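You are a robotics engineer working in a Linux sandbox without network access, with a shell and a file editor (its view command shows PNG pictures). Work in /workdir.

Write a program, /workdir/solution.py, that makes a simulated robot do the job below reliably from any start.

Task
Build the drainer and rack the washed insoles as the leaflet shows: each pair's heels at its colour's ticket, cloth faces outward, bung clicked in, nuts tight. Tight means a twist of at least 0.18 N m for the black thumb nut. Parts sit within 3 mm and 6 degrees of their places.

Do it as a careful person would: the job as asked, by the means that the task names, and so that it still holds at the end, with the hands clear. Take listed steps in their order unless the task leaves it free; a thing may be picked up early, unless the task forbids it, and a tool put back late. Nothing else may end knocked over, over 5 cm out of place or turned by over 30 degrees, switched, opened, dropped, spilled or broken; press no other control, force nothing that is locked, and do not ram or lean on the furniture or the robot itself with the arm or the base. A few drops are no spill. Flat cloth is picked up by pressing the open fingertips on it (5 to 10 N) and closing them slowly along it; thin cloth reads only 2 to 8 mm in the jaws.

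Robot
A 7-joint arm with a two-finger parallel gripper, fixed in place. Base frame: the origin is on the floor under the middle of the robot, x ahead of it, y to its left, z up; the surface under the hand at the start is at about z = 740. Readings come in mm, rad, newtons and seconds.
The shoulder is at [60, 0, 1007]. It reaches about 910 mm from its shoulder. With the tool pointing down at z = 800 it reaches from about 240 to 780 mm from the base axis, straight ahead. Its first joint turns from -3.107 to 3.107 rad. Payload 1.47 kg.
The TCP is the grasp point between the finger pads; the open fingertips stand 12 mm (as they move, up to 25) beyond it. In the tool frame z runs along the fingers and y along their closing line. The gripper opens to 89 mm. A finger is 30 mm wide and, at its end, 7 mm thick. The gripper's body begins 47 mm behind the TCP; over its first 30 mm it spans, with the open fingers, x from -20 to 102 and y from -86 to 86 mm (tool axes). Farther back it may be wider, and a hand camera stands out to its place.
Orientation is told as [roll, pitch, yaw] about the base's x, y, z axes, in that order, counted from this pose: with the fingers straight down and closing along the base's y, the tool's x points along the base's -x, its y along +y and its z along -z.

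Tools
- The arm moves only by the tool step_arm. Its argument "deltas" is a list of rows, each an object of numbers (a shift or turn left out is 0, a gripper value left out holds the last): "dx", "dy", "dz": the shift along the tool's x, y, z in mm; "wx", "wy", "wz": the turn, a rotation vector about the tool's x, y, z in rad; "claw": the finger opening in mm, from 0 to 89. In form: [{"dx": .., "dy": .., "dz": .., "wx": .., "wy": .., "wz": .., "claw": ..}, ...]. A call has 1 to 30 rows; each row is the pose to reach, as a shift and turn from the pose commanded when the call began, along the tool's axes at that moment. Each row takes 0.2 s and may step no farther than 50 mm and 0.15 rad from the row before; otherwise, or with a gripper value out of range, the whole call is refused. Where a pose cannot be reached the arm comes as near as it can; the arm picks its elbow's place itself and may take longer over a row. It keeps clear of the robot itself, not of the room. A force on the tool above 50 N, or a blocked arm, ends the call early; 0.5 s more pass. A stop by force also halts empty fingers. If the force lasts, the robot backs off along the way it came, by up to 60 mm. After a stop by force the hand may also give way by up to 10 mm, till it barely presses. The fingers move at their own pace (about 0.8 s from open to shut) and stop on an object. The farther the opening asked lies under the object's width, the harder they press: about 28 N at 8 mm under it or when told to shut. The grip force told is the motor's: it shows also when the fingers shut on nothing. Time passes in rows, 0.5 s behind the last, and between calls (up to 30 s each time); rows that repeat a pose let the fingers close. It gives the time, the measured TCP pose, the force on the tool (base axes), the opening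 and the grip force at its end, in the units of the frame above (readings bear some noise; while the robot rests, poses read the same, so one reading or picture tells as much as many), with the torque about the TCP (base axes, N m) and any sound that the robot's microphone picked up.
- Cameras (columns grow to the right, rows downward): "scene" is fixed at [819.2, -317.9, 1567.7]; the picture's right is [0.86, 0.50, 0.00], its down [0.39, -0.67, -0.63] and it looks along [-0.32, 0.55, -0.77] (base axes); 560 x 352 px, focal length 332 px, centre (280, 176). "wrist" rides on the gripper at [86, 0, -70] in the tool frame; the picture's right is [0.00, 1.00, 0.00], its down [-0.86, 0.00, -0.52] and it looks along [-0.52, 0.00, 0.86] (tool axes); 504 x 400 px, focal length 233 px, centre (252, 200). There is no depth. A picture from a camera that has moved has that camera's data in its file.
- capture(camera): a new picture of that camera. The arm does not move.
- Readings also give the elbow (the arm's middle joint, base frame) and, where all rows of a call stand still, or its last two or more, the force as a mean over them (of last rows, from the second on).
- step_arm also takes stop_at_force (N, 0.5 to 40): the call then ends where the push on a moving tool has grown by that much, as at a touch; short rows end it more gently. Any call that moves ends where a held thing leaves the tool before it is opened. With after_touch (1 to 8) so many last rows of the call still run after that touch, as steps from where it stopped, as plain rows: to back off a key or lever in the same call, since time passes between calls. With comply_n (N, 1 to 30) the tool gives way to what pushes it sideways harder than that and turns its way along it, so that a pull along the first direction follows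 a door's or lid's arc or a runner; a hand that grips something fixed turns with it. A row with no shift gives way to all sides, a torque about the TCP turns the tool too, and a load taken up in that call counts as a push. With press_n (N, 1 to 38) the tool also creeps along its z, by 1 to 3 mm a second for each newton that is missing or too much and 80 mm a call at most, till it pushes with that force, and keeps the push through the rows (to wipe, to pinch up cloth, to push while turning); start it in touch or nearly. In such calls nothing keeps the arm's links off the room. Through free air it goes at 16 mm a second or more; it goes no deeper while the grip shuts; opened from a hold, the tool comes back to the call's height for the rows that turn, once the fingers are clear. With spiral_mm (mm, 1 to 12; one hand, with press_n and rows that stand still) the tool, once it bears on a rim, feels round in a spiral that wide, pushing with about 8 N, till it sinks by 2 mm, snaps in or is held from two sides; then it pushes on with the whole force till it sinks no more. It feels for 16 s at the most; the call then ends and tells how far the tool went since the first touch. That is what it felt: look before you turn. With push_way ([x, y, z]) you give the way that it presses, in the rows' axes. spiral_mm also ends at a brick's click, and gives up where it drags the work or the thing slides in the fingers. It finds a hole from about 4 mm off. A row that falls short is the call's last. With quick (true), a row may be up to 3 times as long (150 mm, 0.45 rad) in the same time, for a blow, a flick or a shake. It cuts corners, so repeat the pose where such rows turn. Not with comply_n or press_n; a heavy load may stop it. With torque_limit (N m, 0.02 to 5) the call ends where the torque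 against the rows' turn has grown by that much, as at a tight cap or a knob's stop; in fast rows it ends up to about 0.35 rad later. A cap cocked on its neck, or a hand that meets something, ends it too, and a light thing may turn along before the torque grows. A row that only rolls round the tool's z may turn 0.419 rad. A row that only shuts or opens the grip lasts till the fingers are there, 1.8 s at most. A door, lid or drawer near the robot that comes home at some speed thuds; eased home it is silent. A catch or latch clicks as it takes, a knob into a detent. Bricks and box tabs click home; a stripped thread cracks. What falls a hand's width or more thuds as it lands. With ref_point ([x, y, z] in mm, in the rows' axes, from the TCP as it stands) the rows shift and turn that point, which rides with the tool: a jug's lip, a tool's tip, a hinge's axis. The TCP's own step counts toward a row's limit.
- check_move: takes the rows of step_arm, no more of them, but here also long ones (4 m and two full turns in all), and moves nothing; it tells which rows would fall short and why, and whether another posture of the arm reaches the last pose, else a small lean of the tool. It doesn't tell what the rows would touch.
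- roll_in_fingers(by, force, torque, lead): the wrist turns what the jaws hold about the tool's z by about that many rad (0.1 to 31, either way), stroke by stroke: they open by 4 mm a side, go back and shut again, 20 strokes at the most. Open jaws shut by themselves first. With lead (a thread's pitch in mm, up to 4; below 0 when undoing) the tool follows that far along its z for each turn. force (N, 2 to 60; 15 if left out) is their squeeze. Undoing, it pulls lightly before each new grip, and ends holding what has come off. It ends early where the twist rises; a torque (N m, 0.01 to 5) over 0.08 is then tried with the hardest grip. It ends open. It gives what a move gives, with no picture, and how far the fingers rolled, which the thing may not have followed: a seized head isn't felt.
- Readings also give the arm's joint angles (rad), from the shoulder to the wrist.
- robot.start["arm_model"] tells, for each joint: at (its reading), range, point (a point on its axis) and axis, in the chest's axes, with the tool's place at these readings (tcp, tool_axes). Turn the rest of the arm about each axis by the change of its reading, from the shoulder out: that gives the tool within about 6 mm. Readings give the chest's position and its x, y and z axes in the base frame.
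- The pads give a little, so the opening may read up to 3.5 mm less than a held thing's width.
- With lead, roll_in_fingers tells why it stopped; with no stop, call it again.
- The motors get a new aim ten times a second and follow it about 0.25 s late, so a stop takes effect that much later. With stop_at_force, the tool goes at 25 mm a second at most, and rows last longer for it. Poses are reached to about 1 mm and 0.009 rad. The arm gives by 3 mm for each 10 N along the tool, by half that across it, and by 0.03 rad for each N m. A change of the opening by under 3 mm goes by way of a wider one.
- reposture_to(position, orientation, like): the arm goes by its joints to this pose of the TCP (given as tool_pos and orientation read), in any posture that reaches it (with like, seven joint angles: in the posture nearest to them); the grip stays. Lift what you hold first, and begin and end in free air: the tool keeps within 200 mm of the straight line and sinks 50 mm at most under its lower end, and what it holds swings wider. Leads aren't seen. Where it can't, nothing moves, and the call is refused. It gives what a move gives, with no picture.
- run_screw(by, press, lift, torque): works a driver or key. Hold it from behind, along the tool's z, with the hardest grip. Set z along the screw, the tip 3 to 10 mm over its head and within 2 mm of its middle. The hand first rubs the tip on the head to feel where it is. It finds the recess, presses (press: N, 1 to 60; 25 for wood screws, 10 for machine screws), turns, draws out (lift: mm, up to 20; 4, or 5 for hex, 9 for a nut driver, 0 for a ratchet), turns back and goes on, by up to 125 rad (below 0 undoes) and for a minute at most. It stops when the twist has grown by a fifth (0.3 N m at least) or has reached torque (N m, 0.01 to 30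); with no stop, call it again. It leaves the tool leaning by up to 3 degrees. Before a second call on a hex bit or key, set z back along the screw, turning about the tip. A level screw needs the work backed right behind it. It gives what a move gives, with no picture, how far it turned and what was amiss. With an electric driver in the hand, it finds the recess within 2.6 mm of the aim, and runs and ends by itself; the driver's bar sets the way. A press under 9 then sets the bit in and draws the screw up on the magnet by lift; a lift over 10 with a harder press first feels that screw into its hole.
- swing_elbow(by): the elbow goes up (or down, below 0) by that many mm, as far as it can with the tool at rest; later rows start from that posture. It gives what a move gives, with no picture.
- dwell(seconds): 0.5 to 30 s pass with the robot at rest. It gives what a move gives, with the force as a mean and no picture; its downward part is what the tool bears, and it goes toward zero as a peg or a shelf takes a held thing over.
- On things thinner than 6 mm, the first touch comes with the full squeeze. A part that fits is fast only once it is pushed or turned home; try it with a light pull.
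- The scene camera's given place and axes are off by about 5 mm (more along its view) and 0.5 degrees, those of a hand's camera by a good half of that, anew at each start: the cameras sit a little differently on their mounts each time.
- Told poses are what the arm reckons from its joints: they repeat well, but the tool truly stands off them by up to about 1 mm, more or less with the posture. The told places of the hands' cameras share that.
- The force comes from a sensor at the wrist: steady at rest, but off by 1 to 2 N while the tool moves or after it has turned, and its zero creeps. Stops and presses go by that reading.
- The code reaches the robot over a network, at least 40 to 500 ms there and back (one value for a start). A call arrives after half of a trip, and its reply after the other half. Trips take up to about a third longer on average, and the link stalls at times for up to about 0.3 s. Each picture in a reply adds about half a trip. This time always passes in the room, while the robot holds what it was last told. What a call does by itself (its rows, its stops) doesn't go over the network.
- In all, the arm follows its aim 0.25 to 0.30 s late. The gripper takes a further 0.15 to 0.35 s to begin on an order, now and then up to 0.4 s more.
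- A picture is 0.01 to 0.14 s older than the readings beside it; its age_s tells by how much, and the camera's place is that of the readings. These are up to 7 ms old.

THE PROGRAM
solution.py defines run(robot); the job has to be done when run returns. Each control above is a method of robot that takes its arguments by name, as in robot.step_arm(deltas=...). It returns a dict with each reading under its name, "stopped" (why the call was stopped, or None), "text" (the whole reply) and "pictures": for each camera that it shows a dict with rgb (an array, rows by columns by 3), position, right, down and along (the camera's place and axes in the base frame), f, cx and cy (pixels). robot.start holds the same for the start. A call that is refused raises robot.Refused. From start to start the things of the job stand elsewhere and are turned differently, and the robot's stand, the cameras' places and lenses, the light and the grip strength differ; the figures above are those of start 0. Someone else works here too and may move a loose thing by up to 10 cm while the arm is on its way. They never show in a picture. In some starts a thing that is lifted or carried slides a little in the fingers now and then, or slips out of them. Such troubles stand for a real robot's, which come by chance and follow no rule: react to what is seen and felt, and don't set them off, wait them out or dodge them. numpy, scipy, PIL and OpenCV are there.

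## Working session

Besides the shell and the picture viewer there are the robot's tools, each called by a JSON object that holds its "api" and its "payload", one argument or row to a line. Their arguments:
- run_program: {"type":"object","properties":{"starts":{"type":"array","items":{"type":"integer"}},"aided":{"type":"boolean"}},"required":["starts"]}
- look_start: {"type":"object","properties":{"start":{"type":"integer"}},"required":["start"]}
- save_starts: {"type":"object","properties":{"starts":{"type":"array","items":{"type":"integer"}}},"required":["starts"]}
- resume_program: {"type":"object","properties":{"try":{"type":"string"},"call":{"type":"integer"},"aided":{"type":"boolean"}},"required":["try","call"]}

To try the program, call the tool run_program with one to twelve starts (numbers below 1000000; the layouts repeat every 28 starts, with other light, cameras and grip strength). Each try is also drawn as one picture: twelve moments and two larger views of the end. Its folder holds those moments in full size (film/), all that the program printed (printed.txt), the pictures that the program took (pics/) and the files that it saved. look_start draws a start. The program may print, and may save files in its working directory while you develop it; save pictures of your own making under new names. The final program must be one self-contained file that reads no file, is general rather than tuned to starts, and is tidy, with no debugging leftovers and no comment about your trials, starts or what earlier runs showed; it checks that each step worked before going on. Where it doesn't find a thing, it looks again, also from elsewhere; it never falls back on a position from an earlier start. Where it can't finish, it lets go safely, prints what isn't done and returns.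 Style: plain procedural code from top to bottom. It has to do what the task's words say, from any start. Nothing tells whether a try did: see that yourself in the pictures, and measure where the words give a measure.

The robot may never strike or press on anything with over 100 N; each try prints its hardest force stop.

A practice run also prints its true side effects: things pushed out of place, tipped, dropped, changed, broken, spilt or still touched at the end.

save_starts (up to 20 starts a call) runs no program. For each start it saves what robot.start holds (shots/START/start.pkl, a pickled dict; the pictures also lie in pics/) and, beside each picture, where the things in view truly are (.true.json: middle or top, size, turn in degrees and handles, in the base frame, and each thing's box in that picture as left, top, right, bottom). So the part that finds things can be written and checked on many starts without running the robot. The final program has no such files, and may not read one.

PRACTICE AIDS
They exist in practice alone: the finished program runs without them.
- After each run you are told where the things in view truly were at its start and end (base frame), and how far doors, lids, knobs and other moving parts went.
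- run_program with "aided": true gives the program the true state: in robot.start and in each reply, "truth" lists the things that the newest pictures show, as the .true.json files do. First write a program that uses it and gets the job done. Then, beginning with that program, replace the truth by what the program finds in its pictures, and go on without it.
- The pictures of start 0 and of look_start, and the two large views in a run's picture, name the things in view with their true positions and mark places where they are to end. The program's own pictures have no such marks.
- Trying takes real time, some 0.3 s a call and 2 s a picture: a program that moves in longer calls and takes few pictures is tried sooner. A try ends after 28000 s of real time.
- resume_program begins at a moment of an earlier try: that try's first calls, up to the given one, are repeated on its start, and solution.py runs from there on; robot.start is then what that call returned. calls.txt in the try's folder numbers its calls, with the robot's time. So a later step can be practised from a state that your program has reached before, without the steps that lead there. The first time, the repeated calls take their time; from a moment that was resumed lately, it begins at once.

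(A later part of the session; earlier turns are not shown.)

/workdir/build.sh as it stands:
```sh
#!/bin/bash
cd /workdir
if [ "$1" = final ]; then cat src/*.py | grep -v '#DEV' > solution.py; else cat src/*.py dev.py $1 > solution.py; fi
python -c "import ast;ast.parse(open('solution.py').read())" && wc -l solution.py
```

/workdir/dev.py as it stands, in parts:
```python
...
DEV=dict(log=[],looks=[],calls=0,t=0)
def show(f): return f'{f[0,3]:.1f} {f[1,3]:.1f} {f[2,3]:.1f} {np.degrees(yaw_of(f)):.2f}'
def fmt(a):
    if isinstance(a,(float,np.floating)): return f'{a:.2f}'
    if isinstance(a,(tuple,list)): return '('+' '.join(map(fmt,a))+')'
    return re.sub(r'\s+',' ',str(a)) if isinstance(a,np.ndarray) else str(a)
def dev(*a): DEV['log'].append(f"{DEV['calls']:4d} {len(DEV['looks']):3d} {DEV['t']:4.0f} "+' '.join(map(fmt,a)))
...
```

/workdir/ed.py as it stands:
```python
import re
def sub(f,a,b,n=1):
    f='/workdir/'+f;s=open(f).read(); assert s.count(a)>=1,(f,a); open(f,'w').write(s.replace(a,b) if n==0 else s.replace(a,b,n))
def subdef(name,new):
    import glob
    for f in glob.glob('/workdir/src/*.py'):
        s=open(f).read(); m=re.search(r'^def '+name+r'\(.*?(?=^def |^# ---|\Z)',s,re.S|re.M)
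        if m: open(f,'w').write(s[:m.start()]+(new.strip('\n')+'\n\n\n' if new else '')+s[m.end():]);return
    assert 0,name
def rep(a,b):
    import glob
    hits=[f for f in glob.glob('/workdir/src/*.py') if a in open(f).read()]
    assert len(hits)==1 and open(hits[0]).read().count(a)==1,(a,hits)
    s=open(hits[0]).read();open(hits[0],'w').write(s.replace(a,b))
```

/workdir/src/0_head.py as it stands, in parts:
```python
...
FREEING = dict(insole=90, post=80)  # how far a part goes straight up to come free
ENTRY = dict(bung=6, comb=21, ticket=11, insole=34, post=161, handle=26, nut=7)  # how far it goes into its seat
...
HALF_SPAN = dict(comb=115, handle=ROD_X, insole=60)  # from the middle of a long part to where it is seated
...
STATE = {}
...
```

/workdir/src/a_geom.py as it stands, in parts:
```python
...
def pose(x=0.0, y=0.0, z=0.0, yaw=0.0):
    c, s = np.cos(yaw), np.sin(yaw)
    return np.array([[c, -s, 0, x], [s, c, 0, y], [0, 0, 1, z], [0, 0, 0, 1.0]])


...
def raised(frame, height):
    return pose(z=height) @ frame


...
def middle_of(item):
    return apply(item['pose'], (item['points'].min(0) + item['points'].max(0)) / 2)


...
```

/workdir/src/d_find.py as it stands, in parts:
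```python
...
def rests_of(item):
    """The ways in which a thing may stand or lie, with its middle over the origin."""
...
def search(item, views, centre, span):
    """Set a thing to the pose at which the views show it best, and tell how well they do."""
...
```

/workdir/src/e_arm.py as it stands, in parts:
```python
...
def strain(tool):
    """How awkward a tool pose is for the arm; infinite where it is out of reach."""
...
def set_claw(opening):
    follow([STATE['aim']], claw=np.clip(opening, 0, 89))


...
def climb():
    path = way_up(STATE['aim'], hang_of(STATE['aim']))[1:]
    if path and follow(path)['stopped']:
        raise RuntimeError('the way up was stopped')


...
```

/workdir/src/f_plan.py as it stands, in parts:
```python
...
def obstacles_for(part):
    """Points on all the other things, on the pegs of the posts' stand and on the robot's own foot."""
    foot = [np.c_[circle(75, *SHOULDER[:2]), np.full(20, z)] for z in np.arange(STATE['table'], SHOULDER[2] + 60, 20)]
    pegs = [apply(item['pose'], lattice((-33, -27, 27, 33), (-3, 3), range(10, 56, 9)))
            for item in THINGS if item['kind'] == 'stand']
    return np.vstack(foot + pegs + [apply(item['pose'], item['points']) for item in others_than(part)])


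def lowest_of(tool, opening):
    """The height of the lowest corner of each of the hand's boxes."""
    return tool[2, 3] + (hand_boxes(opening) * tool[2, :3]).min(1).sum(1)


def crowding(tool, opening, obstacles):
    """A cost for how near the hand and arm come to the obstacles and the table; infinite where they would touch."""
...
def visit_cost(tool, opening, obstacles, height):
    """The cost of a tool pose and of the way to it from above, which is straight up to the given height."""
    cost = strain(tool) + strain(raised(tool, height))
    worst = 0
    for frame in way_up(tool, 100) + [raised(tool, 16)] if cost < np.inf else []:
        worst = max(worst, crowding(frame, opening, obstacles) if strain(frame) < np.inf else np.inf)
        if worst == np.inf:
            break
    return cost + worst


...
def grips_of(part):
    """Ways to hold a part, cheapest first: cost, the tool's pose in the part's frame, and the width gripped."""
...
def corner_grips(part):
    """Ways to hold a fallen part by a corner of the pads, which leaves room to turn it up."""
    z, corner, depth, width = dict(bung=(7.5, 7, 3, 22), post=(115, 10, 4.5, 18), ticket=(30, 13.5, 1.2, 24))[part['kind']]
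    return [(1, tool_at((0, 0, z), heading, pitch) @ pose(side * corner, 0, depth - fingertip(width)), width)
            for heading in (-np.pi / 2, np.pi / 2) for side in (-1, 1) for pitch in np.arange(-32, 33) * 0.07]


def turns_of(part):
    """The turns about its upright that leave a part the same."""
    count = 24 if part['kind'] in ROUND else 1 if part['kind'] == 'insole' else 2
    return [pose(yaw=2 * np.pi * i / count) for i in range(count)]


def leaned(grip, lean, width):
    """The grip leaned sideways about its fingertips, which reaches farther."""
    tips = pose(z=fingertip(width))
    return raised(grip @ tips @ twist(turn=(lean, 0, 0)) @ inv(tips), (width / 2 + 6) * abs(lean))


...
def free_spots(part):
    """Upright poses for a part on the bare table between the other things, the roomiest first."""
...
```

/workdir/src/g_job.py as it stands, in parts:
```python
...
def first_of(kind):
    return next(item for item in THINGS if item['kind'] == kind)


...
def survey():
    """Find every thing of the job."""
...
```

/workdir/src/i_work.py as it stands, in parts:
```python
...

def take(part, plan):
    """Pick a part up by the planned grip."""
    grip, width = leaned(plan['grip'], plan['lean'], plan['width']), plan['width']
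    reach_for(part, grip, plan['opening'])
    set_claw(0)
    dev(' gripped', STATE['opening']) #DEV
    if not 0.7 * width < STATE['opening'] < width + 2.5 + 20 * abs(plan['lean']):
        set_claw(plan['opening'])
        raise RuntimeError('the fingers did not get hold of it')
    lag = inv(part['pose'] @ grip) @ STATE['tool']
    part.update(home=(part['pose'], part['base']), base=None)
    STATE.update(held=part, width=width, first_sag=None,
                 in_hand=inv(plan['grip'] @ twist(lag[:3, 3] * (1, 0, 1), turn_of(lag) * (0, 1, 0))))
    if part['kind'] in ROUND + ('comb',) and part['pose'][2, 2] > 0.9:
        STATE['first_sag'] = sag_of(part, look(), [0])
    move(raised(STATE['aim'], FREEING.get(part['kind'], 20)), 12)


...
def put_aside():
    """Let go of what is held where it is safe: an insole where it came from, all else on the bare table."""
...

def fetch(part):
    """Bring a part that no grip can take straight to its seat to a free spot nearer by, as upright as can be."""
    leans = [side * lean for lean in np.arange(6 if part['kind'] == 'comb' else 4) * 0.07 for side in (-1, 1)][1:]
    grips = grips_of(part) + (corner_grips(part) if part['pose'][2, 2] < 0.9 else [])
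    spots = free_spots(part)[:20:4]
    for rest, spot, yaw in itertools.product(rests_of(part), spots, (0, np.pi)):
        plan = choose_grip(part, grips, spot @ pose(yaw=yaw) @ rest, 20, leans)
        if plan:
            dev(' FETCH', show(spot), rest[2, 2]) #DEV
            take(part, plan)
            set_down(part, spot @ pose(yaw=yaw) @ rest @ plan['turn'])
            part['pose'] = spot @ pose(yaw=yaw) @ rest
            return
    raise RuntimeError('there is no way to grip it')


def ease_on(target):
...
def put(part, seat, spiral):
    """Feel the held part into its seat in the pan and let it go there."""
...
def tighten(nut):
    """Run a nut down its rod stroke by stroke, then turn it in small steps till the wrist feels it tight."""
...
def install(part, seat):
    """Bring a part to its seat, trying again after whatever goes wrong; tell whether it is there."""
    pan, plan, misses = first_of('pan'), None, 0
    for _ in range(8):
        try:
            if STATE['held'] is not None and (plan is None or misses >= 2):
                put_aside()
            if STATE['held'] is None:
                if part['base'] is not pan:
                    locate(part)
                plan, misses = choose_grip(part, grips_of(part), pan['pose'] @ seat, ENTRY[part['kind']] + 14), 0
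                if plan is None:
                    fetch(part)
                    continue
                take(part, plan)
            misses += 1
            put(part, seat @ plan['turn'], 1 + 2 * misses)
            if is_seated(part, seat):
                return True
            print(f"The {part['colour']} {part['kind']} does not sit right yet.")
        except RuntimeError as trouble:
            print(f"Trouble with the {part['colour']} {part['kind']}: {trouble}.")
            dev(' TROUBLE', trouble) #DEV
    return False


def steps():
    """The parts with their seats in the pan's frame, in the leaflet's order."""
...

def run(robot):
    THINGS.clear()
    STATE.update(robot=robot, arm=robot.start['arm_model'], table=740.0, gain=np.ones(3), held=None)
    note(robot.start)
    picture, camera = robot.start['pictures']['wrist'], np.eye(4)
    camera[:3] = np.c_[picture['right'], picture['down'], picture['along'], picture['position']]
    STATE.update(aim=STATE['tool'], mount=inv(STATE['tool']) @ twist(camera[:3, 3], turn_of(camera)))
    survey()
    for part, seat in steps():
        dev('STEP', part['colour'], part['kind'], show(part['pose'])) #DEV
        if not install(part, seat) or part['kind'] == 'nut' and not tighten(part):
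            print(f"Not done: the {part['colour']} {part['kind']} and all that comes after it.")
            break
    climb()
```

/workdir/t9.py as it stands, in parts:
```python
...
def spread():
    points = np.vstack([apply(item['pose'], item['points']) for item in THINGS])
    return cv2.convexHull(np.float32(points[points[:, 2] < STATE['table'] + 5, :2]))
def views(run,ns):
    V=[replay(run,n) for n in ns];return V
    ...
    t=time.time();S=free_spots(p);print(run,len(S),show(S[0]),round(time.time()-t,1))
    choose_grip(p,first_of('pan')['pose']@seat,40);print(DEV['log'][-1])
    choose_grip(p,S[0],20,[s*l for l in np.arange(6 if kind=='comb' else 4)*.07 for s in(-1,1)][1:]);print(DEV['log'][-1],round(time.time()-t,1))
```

```bash
cd /workdir; kill -- -$(cat /tmp/bash_jobs.1000/ae7a90a34467/pid); export OMP_NUM_THREADS=1; cat > t10.py <<'E'
__name__='x';exec(open('t9.py').read())
V=views('015_start3',(20,22,21));b=first_of('bung');STATE['spread']=spread();t=time.time()
print(search(b,V,middle_of(b),15),b['pose'][:3,2],fmt([(t[1][2,2],*t[2:]) for t in STATE['tried'][:4]]),round(time.time()-t),flush=True)
S=free_spots(b);print(len(S),time.time()-t,flush=True)
ob=obstacles_for(b);r=rests_of(b)[1]
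for c,g,w in corner_grips(b):
    a=b['pose']@g;z=S[0]@r@g
    la,lz=lowest_of(a,32)[:4].min()-740.1,lowest_of(z,32)[:4].min()-740.1
    if la>0 and lz>0 and a[2,2]<-.3 and z[2,2]<-.3: print(fmt((np.arcsin(a[2,0]),np.arcsin(z[2,0]),la,lz,strain(a),crowding(a,32,ob),visit_cost(a,32,ob,20),visit_cost(z,32,ob,20))))
E
timeout 100 python t10.py | head -24
```

```text
0.3797437314453017 [-0.68 -0.68 -0.26] ((-0.26 0.61 0.63) (-0.26 0.61 0.62) (-0.26 0.61 0.60) (1.00 0.68 0.47)) 3
538 3.0740063190460205
(-1.20 -0.25 2.57 5.05 0.17 inf inf inf)
(-1.13 -0.18 2.64 5.57 0.17 inf inf inf)
(-1.06 -0.11 2.74 6.10 0.17 inf inf inf)
(-0.99 -0.04 2.89 6.64 0.17 inf inf inf)
(-0.92 0.03 3.07 6.18 0.16 inf inf inf)
(-0.85 0.10 3.30 4.66 0.16 inf inf 1.11)
(-0.78 0.17 3.55 3.16 0.15 inf inf inf)
(-0.71 0.24 3.85 1.69 0.15 inf inf inf)
(-0.64 0.31 4.18 0.25 0.14 inf inf inf)
(-0.36 0.59 0.83 2.86 0.10 0.36 0.55 inf)
(-0.29 0.66 2.23 2.51 0.09 0.00 0.17 inf)
(-0.22 0.73 3.68 2.19 0.07 0.00 0.14 inf)
(-0.15 0.80 5.16 1.90 0.06 0.00 0.12 inf)
(-0.08 0.87 6.67 1.65 0.05 0.00 0.11 inf)
(-0.01 0.94 8.20 1.44 0.05 0.00 0.09 inf)
(0.06 1.01 8.06 1.27 0.05 0.00 0.10 inf)
(0.13 1.08 7.52 1.14 0.06 0.00 0.12 inf)
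(0.20 1.15 6.99 1.04 0.07 0.00 0.13 inf)
(0.27 1.22 6.48 0.99 0.07 0.00 0.14 inf)
(-0.27 -1.22 6.48 0.99 0.04 0.00 0.08 inf)
(-0.20 -1.15 6.99 1.04 0.03 0.00 0.07 inf)
(-0.13 -1.08 7.52 1.14 0.03 0.00 0.06 inf)
```

```bash
cd /workdir && python - <<'E'
from ed import *
subdef('choose_grip','''
def choose_grip(part, grips, targets, height, leans=(0,)):
    """The cheapest way to hold a part that serves both where it is and at one of the targets, or None."""
    obstacles, least, plan, arrivals = obstacles_for(part), np.inf, None, {}
    for lean, (cost, grip, width) in itertools.product(leans, grips):
        cost += 10 * abs(lean)
        if cost >= least or abs((part['pose'] @ grip)[2, 1]) > 0.14:
            continue
        tool, lift = part['pose'] @ leaned(grip, lean, width), FREEING.get(part['kind'], 20)
        taking, opening = min((visit_cost(tool, width + play, obstacles, lift) - play / 200, width + play)
                              for play in (10, 20))
        for target in targets if cost + taking < least else ():
            key = tuple(np.round(target @ grip, 2).ravel())
            if key not in arrivals:
                level = abs((target @ grip)[2, 1]) < 0.1
                arrivals[key] = visit_cost(target @ grip, width + 10, obstacles, height) if level else np.inf
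            if cost + taking + arrivals[key] < least:
                least = cost + taking + arrivals[key]
                plan = dict(grip=grip, lean=lean, width=width, opening=opening, target=target)
    dev(' plan', least, plan and (plan['grip'][:3, 3], np.arcsin(plan['grip'][2, 0]), plan['lean'])) #DEV
    return plan
''')
rep("""    cost = strain(tool) + strain(raised(tool, height))
    worst = 0
""","""    if lowest_of(tool, opening).min() < STATE['table']:
        return np.inf
    cost, worst = strain(tool) + strain(raised(tool, height)), 0
""")
subdef('fetch','''
def fetch(part):
    """Bring a part that no grip can take straight to its seat to a free spot nearer by, as upright as can be."""
    leans = [side * lean for lean in np.arange(6 if part['kind'] == 'comb' else 4) * 0.07 for side in (-1, 1)][1:]
    grips = grips_of(part) + (corner_grips(part) if part['pose'][2, 2] < 0.9 else [])
    yaws = (0, np.pi) if part['kind'] in HALF_SPAN else np.arange(8) * np.pi / 4
    spots = [spot @ pose(yaw=yaw) for spot in free_spots(part)[:40:7] for yaw in yaws]
    for rest in rests_of(part):
        plan = choose_grip(part, grips, [spot @ rest for spot in spots], 20, leans)
        if plan:
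            dev(' FETCH', show(plan['target']), rest[2, 2]) #DEV
            take(part, plan)
            set_down(part, plan['target'])
            return
    raise RuntimeError('there is no way to grip it')
''')
rep("""                plan, misses = choose_grip(part, grips_of(part), pan['pose'] @ seat, ENTRY[part['kind']] + 14), 0
""","""                targets = [pan['pose'] @ seat @ turn for turn in turns_of(part)]
                plan, misses = choose_grip(part, grips_of(part), targets, ENTRY[part['kind']] + 14), 0
""")
rep("""                take(part, plan)
            misses += 1
            put(part, seat @ plan['turn'], 1 + 2 * misses)""","""                seat = inv(pan['pose']) @ plan['target']
                take(part, plan)
            misses += 1
            put(part, seat, 1 + 2 * misses)""")
E
./build.sh; export OMP_NUM_THREADS=1; cat > t10.py <<'E'
__name__='x';exec(open('t9.py').read())
V=views('015_start3',(20,22,21));b=first_of('bung');STATE['spread']=spread();t=time.time()
search(b,V,middle_of(b),15)
take=lambda *a:0
def set_down(p,f): p['pose']=f
fetch(b);print(DEV['log'][-2:],round(time.time()-t),flush=True)
choose_grip(b,grips_of(b),[first_of('pan')['pose']@pose(z=9)@x for x in turns_of(b)],20);print(DEV['log'][-1])
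c=b['pose'][:2,3];b['pose']=pose(z=900)@b['pose']
for k in('post','ticket'):
    p=first_of(k);p['pose']=pose(450,120,740.1,1)@rests_of(p)[1] if k=='ticket' else pose(560,-140,740.1,1)@rests_of(p)[1]
    try: fetch(p)
    except Exception as e: print(e)
    print(k,DEV['log'][-2:],round(time.time()-t),flush=True);p['pose']=pose(z=900)@p['pose']
E
timeout 300 python t10.py
```

```text
1432 solution.py
['   0   0    0  plan 1.25 ([-0. 22.64 13.62] 1.53 0.00)', '   0   0    0  FETCH 623.4 -9.6 744.6 -150.4 0.64'] 15
   0   0    0  plan 1.30 ([ 0. 4.01 39.9 ] -0.42 0)
post ['   0   0    0  plan 1.16 ([ -0. 23.26 115.15] 1.12 0.00)', '   0   0    0  FETCH 539.5 20.9 740.1 -147.5 1.00'] 25
there is no way to grip it
ticket ['   0   0    0  plan inf None', '   0   0    0  plan inf None'] 28
```

```bash
cd /workdir && python - <<'E'
from ed import *
rep('''    survey()
    for part, seat in steps():
        dev('STEP', part['colour'], part['kind'], show(part['pose'])) #DEV
        if not install(part, seat) or part['kind'] == 'nut' and not tighten(part):
            print(f"Not done: the {part['colour']} {part['kind']} and all that comes after it.")
            break
    climb()
''','''    left = ['the whole job']
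    try:
        survey()
        order = steps()
        left = [f"{part['colour']} {part['kind']}" for part, _ in order]
        for part, seat in order:
            dev('STEP', part['colour'], part['kind'], show(part['pose'])) #DEV
            if not install(part, seat) or part['kind'] == 'nut' and not tighten(part):
                break
            left.pop(0)
    except (RuntimeError, robot.Refused) as trouble:
        print(f'Stopped: {trouble}.')
        dev(' STOPPED', trouble) #DEV
    clear_hand()
    print(f"Not done: {', '.join(left)}." if left else 'The drainer is built and the insoles are racked.')
''')
rep('''def run(robot):''','''def clear_hand():
    """Set down what is still held, open the fingers a little and raise the hand."""
    try:
        if STATE['held'] is not None:
            put_aside()
        set_claw(STATE['opening'] + 8)
        climb()
    except (RuntimeError, STATE['robot'].Refused) as trouble:
        print(f'The hand could not get clear: {trouble}.')


def run(robot):''')
E
./build.sh
```

```text
1451 solution.py
```

{"api": "run_program", "payload": {
  "starts": [0,3,4,5,6,7,11,13,24],
  "aided": true
}}

```text
start 0: the program ran to its end; ended at 359 s after 257 calls; force stops 0; side effects: none; picture: runs/016_start0/film.png
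truly, at the start (base frame, mm): drainer pan middle [506.0, 375.0, 824.0], turned 44.0 degrees; slotted comb middle [704.0, 305.0, 764.0], turned -127.0 degrees; slotted comb middle [698.0, 207.0, 764.0], turned 45.0 degrees; washed grey insole middle [217.0, 515.0, 792.0], turned -31.0 degrees; washed grey insole middle [145.0, 558.0, 792.0], turned -31.0 degrees; grey ticket middle [525.0, -5.0, 764.0], turned -46.0 degrees; washed blue insole middle [265.0, 486.0, 791.0], turned -31.0 degrees; washed blue insole middle [97.0, 587.0, 791.0], turned -31.0 degrees; blue ticket middle [463.0, 58.0, 764.0], turned -46.0 degrees; washed orange insole middle [169.0, 544.0, 789.0], turned -31.0 degrees; washed orange insole middle [241.0, 500.0, 789.0], turned -31.0 degrees; orange ticket middle [556.0, -36.0, 764.0], turned -46.0 degrees; washed purple insole middle [121.0, 573.0, 788.0], turned -31.0 degrees; washed purple insole middle [193.0, 529.0, 788.0], turned -31.0 degrees; purple ticket middle [494.0, 27.0, 764.0], turned -46.0 degrees; carrying handle middle [692.0, 131.0, 746.0], turned 46.0 degrees
truly, at the end (base frame, mm): drainer pan middle [506.0, 375.0, 824.0], turned 44.0 degrees; slotted comb middle [704.0, 305.0, 764.0], turned -127.0 degrees; slotted comb middle [698.0, 207.0, 764.0], turned 45.0 degrees; washed grey insole middle [217.0, 515.0, 792.0], turned -31.0 degrees; washed grey insole middle [145.0, 558.0, 792.0], turned -31.0 degrees; washed blue insole middle [265.0, 486.0, 791.0], turned -31.0 degrees; washed blue insole middle [97.0, 587.0, 791.0], turned -31.0 degrees; blue ticket middle [463.0, 58.0, 764.0], turned -46.0 degrees; washed orange insole middle [169.0, 544.0, 789.0], turned -31.0 degrees; washed orange insole middle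 [241.0, 500.0, 789.0], turned -31.0 degrees; orange ticket middle [556.0, -36.0, 764.0], turned -46.0 degrees; washed purple insole middle [121.0, 573.0, 788.0], turned -31.0 degrees; washed purple insole middle [193.0, 529.0, 788.0], turned -31.0 degrees; carrying handle middle [692.0, 131.0, 746.0], turned 46.0 degrees; handle post middle [811.0, 115.0, 817.0], turned -23.0 degrees; handle post middle [834.0, 170.0, 817.0], turned -23.0 degrees
Trouble with the red bung: it slipped out of the fingers.
Trouble with the red bung: the fingers did not get hold of it.
Trouble with the red bung: the fingers did not get hold of it.
Trouble with the red bung: the fingers did not get hold of it.
Trouble with the red bung: the fingers did not get hold of it.
Trouble with the red bung: the fingers did not get hold of it.
Trouble with the red bung: the fingers did not get hold of it.
Trouble with the red bung: the fingers did not get hold of it.
Not done: red bung, white comb, white comb, grey ticket, blue ticket, orange ticket, purple ticket, grey insole, grey insole, blue insole, blue insole, orange insole, orange insole, purple insole, purple insole, black post, black post, teal handle, black nut, black nut.

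start 3: the program ran to its end; ended at 977 s after 656 calls; force stops 0; side effects: none; picture: runs/016_start3/film.png
truly, at the start (base frame, mm): drainer pan middle [410.0, 291.0, 824.0], turned -44.0 degrees; slotted comb middle [617.0, 181.0, 764.0], turned 48.0 degrees; slotted comb middle [646.0, 151.0, 764.0], turned 45.0 degrees; washed grey insole middle [289.0, 561.0, 792.0], turned -35.0 degrees; washed grey insole middle [220.0, 609.0, 792.0], turned -35.0 degrees; grey ticket middle [533.0, 11.0, 764.0], turned -45.0 degrees; washed blue insole middle [334.0, 528.0, 791.0], turned -35.0 degrees; washed blue insole middle [174.0, 641.0, 791.0], turned -35.0 degrees; blue ticket middle [470.0, 73.0, 764.0], turned -45.0 degrees; washed orange insole middle [243.0, 593.0, 789.0], turned -35.0 degrees; washed orange insole middle [312.0, 545.0, 789.0], turned -35.0 degrees; orange ticket middle [564.0, -20.0, 764.0], turned -45.0 degrees; washed purple insole middle [197.0, 625.0, 788.0], turned -35.0 degrees; washed purple insole middle [266.0, 577.0, 788.0], turned -35.0 degrees; purple ticket middle [501.0, 42.0, 764.0], turned -45.0 degrees; carrying handle middle [770.0, 275.0, 746.0], turned -43.0 degrees
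truly, at the end (base frame, mm): drainer pan middle [410.0, 291.0, 824.0], turned -44.0 degrees; slotted comb middle [367.0, 247.0, 772.0], turned -44.0 degrees; slotted comb middle [451.0, 333.0, 772.0], turned -44.0 degrees; washed grey insole middle [349.0, 369.0, 806.0], turned -44.0 degrees; washed grey insole middle [369.0, 350.0, 806.0], turned -44.0 degrees; washed blue insole middle [390.0, 331.0, 805.0], turned -44.0 degrees; washed blue insole middle [410.0, 311.0, 805.0], turned -44.0 degrees; blue ticket middle [297.0, 215.0, 770.0], turned -44.0 degrees; washed orange insole middle [430.0, 292.0, 803.0], turned -44.0 degrees; washed orange insole middle [451.0, 272.0, 803.0], turned -44.0 degrees; orange ticket middle [338.0, 177.0, 770.0], turned -44.0 degrees; washed purple insole middle [470.0, 252.0, 802.0], turned -44.0 degrees; washed purple insole middle [490.0, 233.0, 802.0], turned -44.0 degrees; purple ticket middle [378.0, 137.0, 770.0], turned -44.0 degrees; carrying handle middle [853.0, 325.0, 746.0], turned -43.0 degrees; handle post middle [309.0, 385.0, 815.0], turned 15.0 degrees
Trouble with the teal handle: the fingers did not get hold of it.
Trouble with the teal handle: it slipped out of the fingers.
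Trouble with the teal handle: there is no way to grip it.
Trouble with the teal handle: there is no way to grip it.
Trouble with the teal handle: there is no way to grip it.
Trouble with the teal handle: there is no way to grip it.
Trouble with the teal handle: there is no way to grip it.
Trouble with the teal handle: there is no way to grip it.
Not done: teal handle, black nut, black nut.

start 4: the program ran to its end; ended at 1417 s after 876 calls; force stops 0; side effects: none; picture: runs/016_start4/film.png
truly, at the start (base frame, mm): drainer pan middle [371.0, 318.0, 824.0], turned -44.0 degrees; slotted comb middle [561.0, 229.0, 764.0], turned 45.0 degrees; slotted comb middle [554.0, 440.0, 764.0], turned 111.0 degrees; washed grey insole middle [174.0, 554.0, 792.0], turned -48.0 degrees; washed grey insole middle [117.0, 616.0, 792.0], turned -48.0 degrees; grey ticket middle [507.0, -1.0, 764.0], turned -44.0 degrees; washed blue insole middle [212.0, 513.0, 791.0], turned -48.0 degrees; washed blue insole middle [79.0, 658.0, 791.0], turned -48.0 degrees; blue ticket middle [444.0, 60.0, 764.0], turned -44.0 degrees; washed orange insole middle [136.0, 596.0, 789.0], turned -48.0 degrees; washed orange insole middle [193.0, 534.0, 789.0], turned -48.0 degrees; orange ticket middle [539.0, -32.0, 764.0], turned -44.0 degrees; washed purple insole middle [98.0, 637.0, 788.0], turned -48.0 degrees; washed purple insole middle [155.0, 575.0, 788.0], turned -48.0 degrees; purple ticket middle [476.0, 29.0, 764.0], turned -44.0 degrees; carrying handle middle [654.0, 200.0, 746.0], turned 33.0 degrees
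truly, at the end (base frame, mm): drainer pan middle [370.0, 317.0, 824.0], turned -44.0 degrees; slotted comb middle [327.0, 274.0, 772.0], turned 136.0 degrees; slotted comb middle [411.0, 360.0, 772.0], turned -44.0 degrees; washed grey insole middle [310.0, 396.0, 806.0], turned -44.0 degrees; washed grey insole middle [331.0, 377.0, 806.0], turned -44.0 degrees; grey ticket middle [218.0, 281.0, 770.0], turned 136.0 degrees; washed blue insole middle [350.0, 357.0, 805.0], turned -44.0 degrees; washed blue insole middle [371.0, 338.0, 805.0], turned -44.0 degrees; blue ticket middle [258.0, 241.0, 770.0], turned 136.0 degrees; washed orange insole middle [389.0, 318.0, 803.0], turned -44.0 degrees; washed orange insole middle [410.0, 299.0, 803.0], turned -44.0 degrees; orange ticket middle [298.0, 203.0, 770.0], turned -44.0 degrees; washed purple insole middle [431.0, 279.0, 802.0], turned -44.0 degrees; washed purple insole middle [450.0, 260.0, 802.0], turned -44.0 degrees; purple ticket middle [338.0, 164.0, 770.0], turned -44.0 degrees; carrying handle middle [370.0, 316.0, 889.0], turned -44.0 degrees
The drainer is built and the insoles are racked.

start 5: the program ran to its end; ended at 1434 s after 886 calls; force stops 0; side effects: none; picture: runs/016_start5/film.png
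truly, at the start (base frame, mm): drainer pan middle [411.0, 350.0, 824.0], turned -44.0 degrees; slotted comb middle [602.0, 256.0, 764.0], turned 49.0 degrees; slotted comb middle [641.0, 221.0, 764.0], turned 42.0 degrees; washed grey insole middle [180.0, 524.0, 792.0], turned -59.0 degrees; washed grey insole middle [136.0, 595.0, 792.0], turned -59.0 degrees; grey ticket middle [500.0, 43.0, 764.0], turned -57.0 degrees; washed blue insole middle [209.0, 476.0, 791.0], turned -59.0 degrees; washed blue insole middle [107.0, 643.0, 791.0], turned -59.0 degrees; blue ticket middle [452.0, 117.0, 764.0], turned -57.0 degrees; washed orange insole middle [151.0, 571.0, 789.0], turned -59.0 degrees; washed orange insole middle [195.0, 500.0, 789.0], turned -59.0 degrees; orange ticket middle [524.0, 6.0, 764.0], turned -57.0 degrees; washed purple insole middle [122.0, 619.0, 788.0], turned -59.0 degrees; washed purple insole middle [166.0, 548.0, 788.0], turned -59.0 degrees; purple ticket middle [476.0, 80.0, 764.0], turned -57.0 degrees; carrying handle middle [725.0, 242.0, 746.0], turned 44.0 degrees
truly, at the end (base frame, mm): drainer pan middle [411.0, 350.0, 824.0], turned -45.0 degrees; slotted comb middle [368.0, 306.0, 772.0], turned 135.0 degrees; slotted comb middle [453.0, 392.0, 772.0], turned -45.0 degrees; washed grey insole middle [351.0, 429.0, 806.0], turned -45.0 degrees; washed grey insole middle [371.0, 409.0, 806.0], turned -45.0 degrees; grey ticket middle [259.0, 315.0, 770.0], turned 136.0 degrees; washed blue insole middle [392.0, 390.0, 805.0], turned -45.0 degrees; washed blue insole middle [411.0, 370.0, 805.0], turned -45.0 degrees; blue ticket middle [298.0, 275.0, 770.0], turned 135.0 degrees; washed orange insole middle [431.0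, 351.0, 803.0], turned -44.0 degrees; washed orange insole middle [451.0, 330.0, 803.0], turned -44.0 degrees; orange ticket middle [338.0, 236.0, 770.0], turned -45.0 degrees; washed purple insole middle [471.0, 310.0, 802.0], turned -44.0 degrees; washed purple insole middle [491.0, 292.0, 802.0], turned -44.0 degrees; purple ticket middle [378.0, 197.0, 770.0], turned -45.0 degrees; carrying handle middle [410.0, 350.0, 889.0], turned -45.0 degrees
The purple insole does not sit right yet.
The drainer is built and the insoles are racked.

start 6: the program ran to its end; ended at 1622 s after 1012 calls; force stops 0; side effects: none; picture: runs/016_start6/film.png
truly, at the start (base frame, mm): drainer pan middle [484.0, -44.0, 824.0], turned 179.0 degrees; slotted comb middle [254.0, -67.0, 764.0], turned 91.0 degrees; slotted comb middle [706.0, -494.0, 764.0], turned 11.0 degrees; washed grey insole middle [457.0, 270.0, 792.0], turned -72.0 degrees; washed grey insole middle [432.0, 350.0, 792.0], turned -72.0 degrees; grey ticket middle [317.0, -335.0, 764.0], turned -85.0 degrees; washed blue insole middle [474.0, 217.0, 791.0], turned -72.0 degrees; washed blue insole middle [415.0, 404.0, 791.0], turned -72.0 degrees; blue ticket middle [309.0, -247.0, 764.0], turned -85.0 degrees; washed orange insole middle [440.0, 324.0, 789.0], turned -72.0 degrees; washed orange insole middle [466.0, 244.0, 789.0], turned -72.0 degrees; orange ticket middle [322.0, -379.0, 764.0], turned -85.0 degrees; washed purple insole middle [423.0, 377.0, 788.0], turned -72.0 degrees; washed purple insole middle [449.0, 297.0, 788.0], turned -72.0 degrees; purple ticket middle [313.0, -291.0, 764.0], turned -85.0 degrees; carrying handle middle [585.0, -287.0, 746.0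], turned -4.0 degrees
truly, at the end (base frame, mm): drainer pan middle [484.0, -45.0, 824.0], turned 179.0 degrees; slotted comb middle [483.0, -103.0, 772.0], turned 178.0 degrees; slotted comb middle [486.0, 17.0, 772.0], turned 179.0 degrees; washed grey insole middle [582.0, -62.0, 806.0], turned 179.0 degrees; washed grey insole middle [553.0, -61.0, 806.0], turned 179.0 degrees; washed blue insole middle [526.0, -60.0, 805.0], turned 179.0 degrees; washed blue insole middle [498.0, -60.0, 805.0], turned 178.0 degrees; washed orange insole middle [470.0, -59.0, 803.0], turned 179.0 degrees; washed orange insole middle [442.0, -58.0, 803.0], turned 179.0 degrees; washed purple insole middle [414.0, -57.0, 802.0], turned 178.0 degrees; washed purple insole middle [386.0, -56.0, 802.0], turned 179.0 degrees; purple ticket middle [403.0, 89.0, 770.0], turned -1.0 degrees; carrying handle middle [484.0, -43.0, 889.0], turned -1.0 degrees; handle post middle [346.0, -40.0, 815.0], turned 96.0 degrees; handle post middle [622.0, -46.0, 815.0], turned -76.0 degrees; drain bung middle [484.0, -44.0, 760.0], turned -141.0 degrees
Trouble with the red bung: it is not where it was.
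The orange insole does not sit right yet.
Trouble with the black post: it did not go home.
Trouble with the black post: it did not go home.
Trouble with the black post: it did not go home.
The drainer is built and the insoles are racked.

start 7: the program ran to its end; ended at 1465 s after 885 calls; force stops 0; side effects: none; picture: runs/016_start7/film.png
truly, at the start (base frame, mm): drainer pan middle [405.0, 39.0, 824.0], turned -89.0 degrees; slotted comb middle [495.0, -150.0, 764.0], turned 0.0 degrees; slotted comb middle [438.0, -197.0, 764.0], turned -3.0 degrees; washed grey insole middle [480.0, 349.0, 792.0], turned -102.0 degrees; washed grey insole middle [497.0, 431.0, 792.0], turned -102.0 degrees; grey ticket middle [276.0, -293.0, 764.0], turned -91.0 degrees; washed blue insole middle [468.0, 294.0, 791.0], turned -102.0 degrees; washed blue insole middle [509.0, 486.0, 791.0], turned -102.0 degrees; washed orange insole middle [491.0, 404.0, 789.0], turned -102.0 degrees; washed orange insole middle [474.0, 322.0, 789.0], turned -102.0 degrees; orange ticket middle [275.0, -337.0, 764.0], turned -91.0 degrees; washed purple insole middle [503.0, 459.0, 788.0], turned -102.0 degrees; washed purple insole middle [485.0, 377.0, 788.0], turned -102.0 degrees; carrying handle middle [489.0, -267.0, 746.0], turned 2.0 degrees; handle post middle [495.0, -353.0, 817.0], turned -76.0 degrees; handle post middle [553.0, -338.0, 817.0], turned -76.0 degrees
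truly, at the end (base frame, mm): drainer pan middle [405.0, 39.0, 824.0], turned -89.0 degrees; slotted comb middle [345.0, 37.0, 772.0], turned 91.0 degrees; slotted comb middle [465.0, 40.0, 772.0], turned 91.0 degrees; washed grey insole middle [417.0, 137.0, 806.0], turned -89.0 degrees; washed grey insole middle [418.0, 109.0, 806.0], turned -89.0 degrees; grey ticket middle [272.0, 120.0, 770.0], turned 91.0 degrees; washed blue insole middle [420.0, 81.0, 805.0], turned -88.0 degrees; washed blue insole middle [420.0, 53.0, 805.0], turned -89.0 degrees; blue ticket middle [273.0, 63.0, 770.0], turned 91.0 degrees; washed orange insole middle [420.0, 25.0, 803.0], turned -89.0 degrees; washed orange insole middle [421.0, -3.0, 803.0], turned -89.0 degrees; orange ticket middle [274.0, 8.0, 770.0], turned -89.0 degrees; washed purple insole middle [421.0, -31.0, 802.0], turned -89.0 degrees; washed purple insole middle [422.0, -59.0, 802.0], turned -89.0 degrees; purple ticket middle [275.0, -48.0, 770.0], turned -89.0 degrees; carrying handle middle [404.0, 39.0, 889.0], turned 91.0 degrees
Trouble with the teal handle: the fingers did not get hold of it.
The drainer is built and the insoles are racked.

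start 11: the program ran to its end; ended at 358 s after 251 calls; force stops 0; side effects: none; picture: runs/016_start11/film.png
truly, at the start (base frame, mm): drainer pan middle [536.0, -81.0, 824.0], turned 176.0 degrees; slotted comb middle [299.0, -457.0, 764.0], turned -87.0 degrees; slotted comb middle [584.0, -292.0, 764.0], turned -12.0 degrees; washed grey insole middle [495.0, 215.0, 792.0], turned -75.0 degrees; washed grey insole middle [473.0, 296.0, 792.0], turned -75.0 degrees; grey ticket middle [343.0, -347.0, 764.0], turned -90.0 degrees; washed blue insole middle [509.0, 161.0, 791.0], turned -75.0 degrees; washed blue insole middle [459.0, 350.0, 791.0], turned -75.0 degrees; blue ticket middle [343.0, -259.0, 764.0], turned -90.0 degrees; washed orange insole middle [481.0, 269.0, 789.0], turned -75.0 degrees; washed orange insole middle [502.0, 188.0, 789.0], turned -75.0 degrees; orange ticket middle [343.0, -391.0, 764.0], turned -90.0 degrees; washed purple insole middle [466.0, 323.0, 788.0], turned -75.0 degrees; washed purple insole middle [488.0, 242.0, 788.0], turned -75.0 degrees; purple ticket middle [343.0, -303.0, 764.0], turned -90.0 degrees; carrying handle middle [532.0, -363.0, 746.0], turned 0.0 degrees
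truly, at the end (base frame, mm): drainer pan middle [536.0, -81.0, 824.0], turned 176.0 degrees; slotted comb middle [553.0, 116.0, 766.0], turned 12.0 degrees; slotted comb middle [532.0, -140.0, 772.0], turned -4.0 degrees; washed grey insole middle [495.0, 215.0, 792.0], turned -75.0 degrees; washed grey insole middle [473.0, 296.0, 792.0], turned -75.0 degrees; grey ticket middle [343.0, -347.0, 764.0], turned -90.0 degrees; washed blue insole middle [509.0, 161.0, 791.0], turned -75.0 degrees; washed blue insole middle [459.0, 350.0, 791.0], turned -75.0 degrees; blue ticket middle [343.0, -259.0, 764.0], turned -90.0 degrees; washed orange insole middle [481.0, 269.0, 789.0], turned -75.0 degrees; washed orange insole middle [502.0, 188.0, 789.0], turned -75.0 degrees; orange ticket middle [343.0, -391.0, 764.0], turned -90.0 degrees; washed purple insole middle [466.0, 323.0, 788.0], turned -75.0 degrees; washed purple insole middle [488.0, 242.0, 788.0], turned -75.0 degrees; purple ticket middle [343.0, -303.0, 764.0], turned -90.0 degrees; carrying handle middle [532.0, -363.0, 746.0], turned 0.0 degrees
Trouble with the white comb: it did not go home.
Trouble with the white comb: it did not go home.
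Trouble with the white comb: it is not where it was.
Trouble with the white comb: it is not where it was.
Trouble with the white comb: it is not where it was.
Trouble with the white comb: it is not where it was.
Trouble with the white comb: it is not where it was.
Trouble with the white comb: it is not where it was.
Not done: white comb, grey ticket, blue ticket, orange ticket, purple ticket, grey insole, grey insole, blue insole, blue insole, orange insole, orange insole, purple insole, purple insole, black post, black post, teal handle, black nut, black nut.

start 13: the program ran to its end; ended at 1457 s after 884 calls; force stops 0; side effects: none; picture: runs/016_start13/film.png
truly, at the start (base frame, mm): drainer pan middle [498.0, 67.0, 824.0], turned -90.0 degrees; slotted comb middle [497.0, -130.0, 764.0], turned -2.0 degrees; slotted comb middle [510.0, -231.0, 764.0], turned 0.0 degrees; washed grey insole middle [549.0, 341.0, 792.0], turned -93.0 degrees; washed grey insole middle [554.0, 424.0, 792.0], turned -93.0 degrees; grey ticket middle [329.0, -222.0, 764.0], turned -93.0 degrees; washed blue insole middle [546.0, 285.0, 791.0], turned -93.0 degrees; washed blue insole middle [557.0, 480.0, 791.0], turned -93.0 degrees; blue ticket middle [334.0, -134.0, 764.0], turned -93.0 degrees; washed orange insole middle [552.0, 397.0, 789.0], turned -93.0 degrees; washed orange insole middle [547.0, 313.0, 789.0], turned -93.0 degrees; orange ticket middle [327.0, -265.0, 764.0], turned -93.0 degrees; washed purple insole middle [556.0, 452.0, 788.0], turned -93.0 degrees; washed purple insole middle [551.0, 369.0, 788.0], turned -93.0 degrees; purple ticket middle [332.0, -178.0, 764.0], turned -93.0 degrees; carrying handle middle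 [728.0, -413.0, 746.0], turned -97.0 degrees
truly, at the end (base frame, mm): drainer pan middle [498.0, 67.0, 824.0], turned -90.0 degrees; slotted comb middle [437.0, 67.0, 772.0], turned -90.0 degrees; slotted comb middle [558.0, 67.0, 772.0], turned 90.0 degrees; washed grey insole middle [513.0, 166.0, 806.0], turned -90.0 degrees; washed grey insole middle [513.0, 137.0, 806.0], turned -90.0 degrees; grey ticket middle [365.0, 151.0, 770.0], turned 90.0 degrees; washed blue insole middle [513.0, 109.0, 805.0], turned -90.0 degrees; washed blue insole middle [512.0, 81.0, 805.0], turned -90.0 degrees; blue ticket middle [366.0, 94.0, 770.0], turned 90.0 degrees; washed orange insole middle [512.0, 54.0, 803.0], turned -90.0 degrees; washed orange insole middle [513.0, 25.0, 803.0], turned -90.0 degrees; orange ticket middle [365.0, 38.0, 770.0], turned 90.0 degrees; washed purple insole middle [512.0, -3.0, 802.0], turned -90.0 degrees; washed purple insole middle [513.0, -30.0, 802.0], turned -90.0 degrees; purple ticket middle [366.0, -18.0, 770.0], turned -90.0 degrees; carrying handle middle [496.0, 66.0, 889.0], turned 90.0 degrees
The drainer is built and the insoles are racked.

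start 24: the program ran to its end; ended at 1402 s after 1004 calls; force stops 0; side effects: none; picture: runs/016_start24/film.png
truly, at the start (base frame, mm): drainer pan middle [521.0, 400.0, 824.0], turned 44.0 degrees; slotted comb middle [639.0, 250.0, 764.0], turned 48.0 degrees; slotted comb middle [678.0, 192.0, 764.0], turned 54.0 degrees; washed grey insole middle [243.0, 534.0, 792.0], turned -57.0 degrees; washed grey insole middle [198.0, 605.0, 792.0], turned -57.0 degrees; grey ticket middle [569.0, 25.0, 764.0], turned -47.0 degrees; washed blue insole middle [273.0, 487.0, 791.0], turned -57.0 degrees; washed blue insole middle [168.0, 653.0, 791.0], turned -57.0 degrees; blue ticket middle [508.0, 90.0, 764.0], turned -47.0 degrees; washed orange insole middle [213.0, 582.0, 789.0], turned -57.0 degrees; washed orange insole middle [258.0, 511.0, 789.0], turned -57.0 degrees; orange ticket middle [599.0, -7.0, 764.0], turned -47.0 degrees; washed purple insole middle [183.0, 629.0, 788.0], turned -57.0 degrees; washed purple insole middle [228.0, 558.0, 788.0], turned -57.0 degrees; purple ticket middle [539.0, 57.0, 764.0], turned -47.0 degrees; carrying handle middle [734.0, 159.0, 746.0], turned 48.0 degrees
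truly, at the end (base frame, mm): drainer pan middle [521.0, 400.0, 824.0], turned 44.0 degrees; slotted comb middle [563.0, 356.0, 772.0], turned 45.0 degrees; slotted comb middle [480.0, 443.0, 772.0], turned 44.0 degrees; washed grey insole middle [442.0, 339.0, 806.0], turned 44.0 degrees; washed grey insole middle [461.0, 361.0, 806.0], turned 44.0 degrees; grey ticket middle [553.0, 246.0, 770.0], turned 44.0 degrees; washed blue insole middle [481.0, 380.0, 805.0], turned 45.0 degrees; washed blue insole middle [501.0, 400.0, 805.0], turned 44.0 degrees; blue ticket middle [594.0, 285.0, 770.0], turned -136.0 degrees; washed orange insole middle [521.0, 420.0, 803.0], turned 44.0 degrees; washed orange insole middle [541.0, 440.0, 803.0], turned 45.0 degrees; orange ticket middle [633.0, 324.0, 770.0], turned 45.0 degrees; washed purple insole middle [561.0, 459.0, 802.0], turned 45.0 degrees; washed purple insole middle [319.0, 436.0, 797.0], turned -10.0 degrees; purple ticket middle [674.0, 364.0, 770.0], turned 44.0 degrees; carrying handle middle [734.0, 159.0, 746.0], turned 48.0 degrees
Trouble with the purple insole: no insole was found.
Trouble with the purple insole: no insole was found.
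Trouble with the purple insole: no insole was found.
Trouble with the purple insole: no insole was found.
Trouble with the purple insole: no insole was found.
Trouble with the purple insole: no insole was found.
Trouble with the purple insole: no insole was found.
Not done: purple insole, black post, black post, teal handle, black nut, black nut.
```

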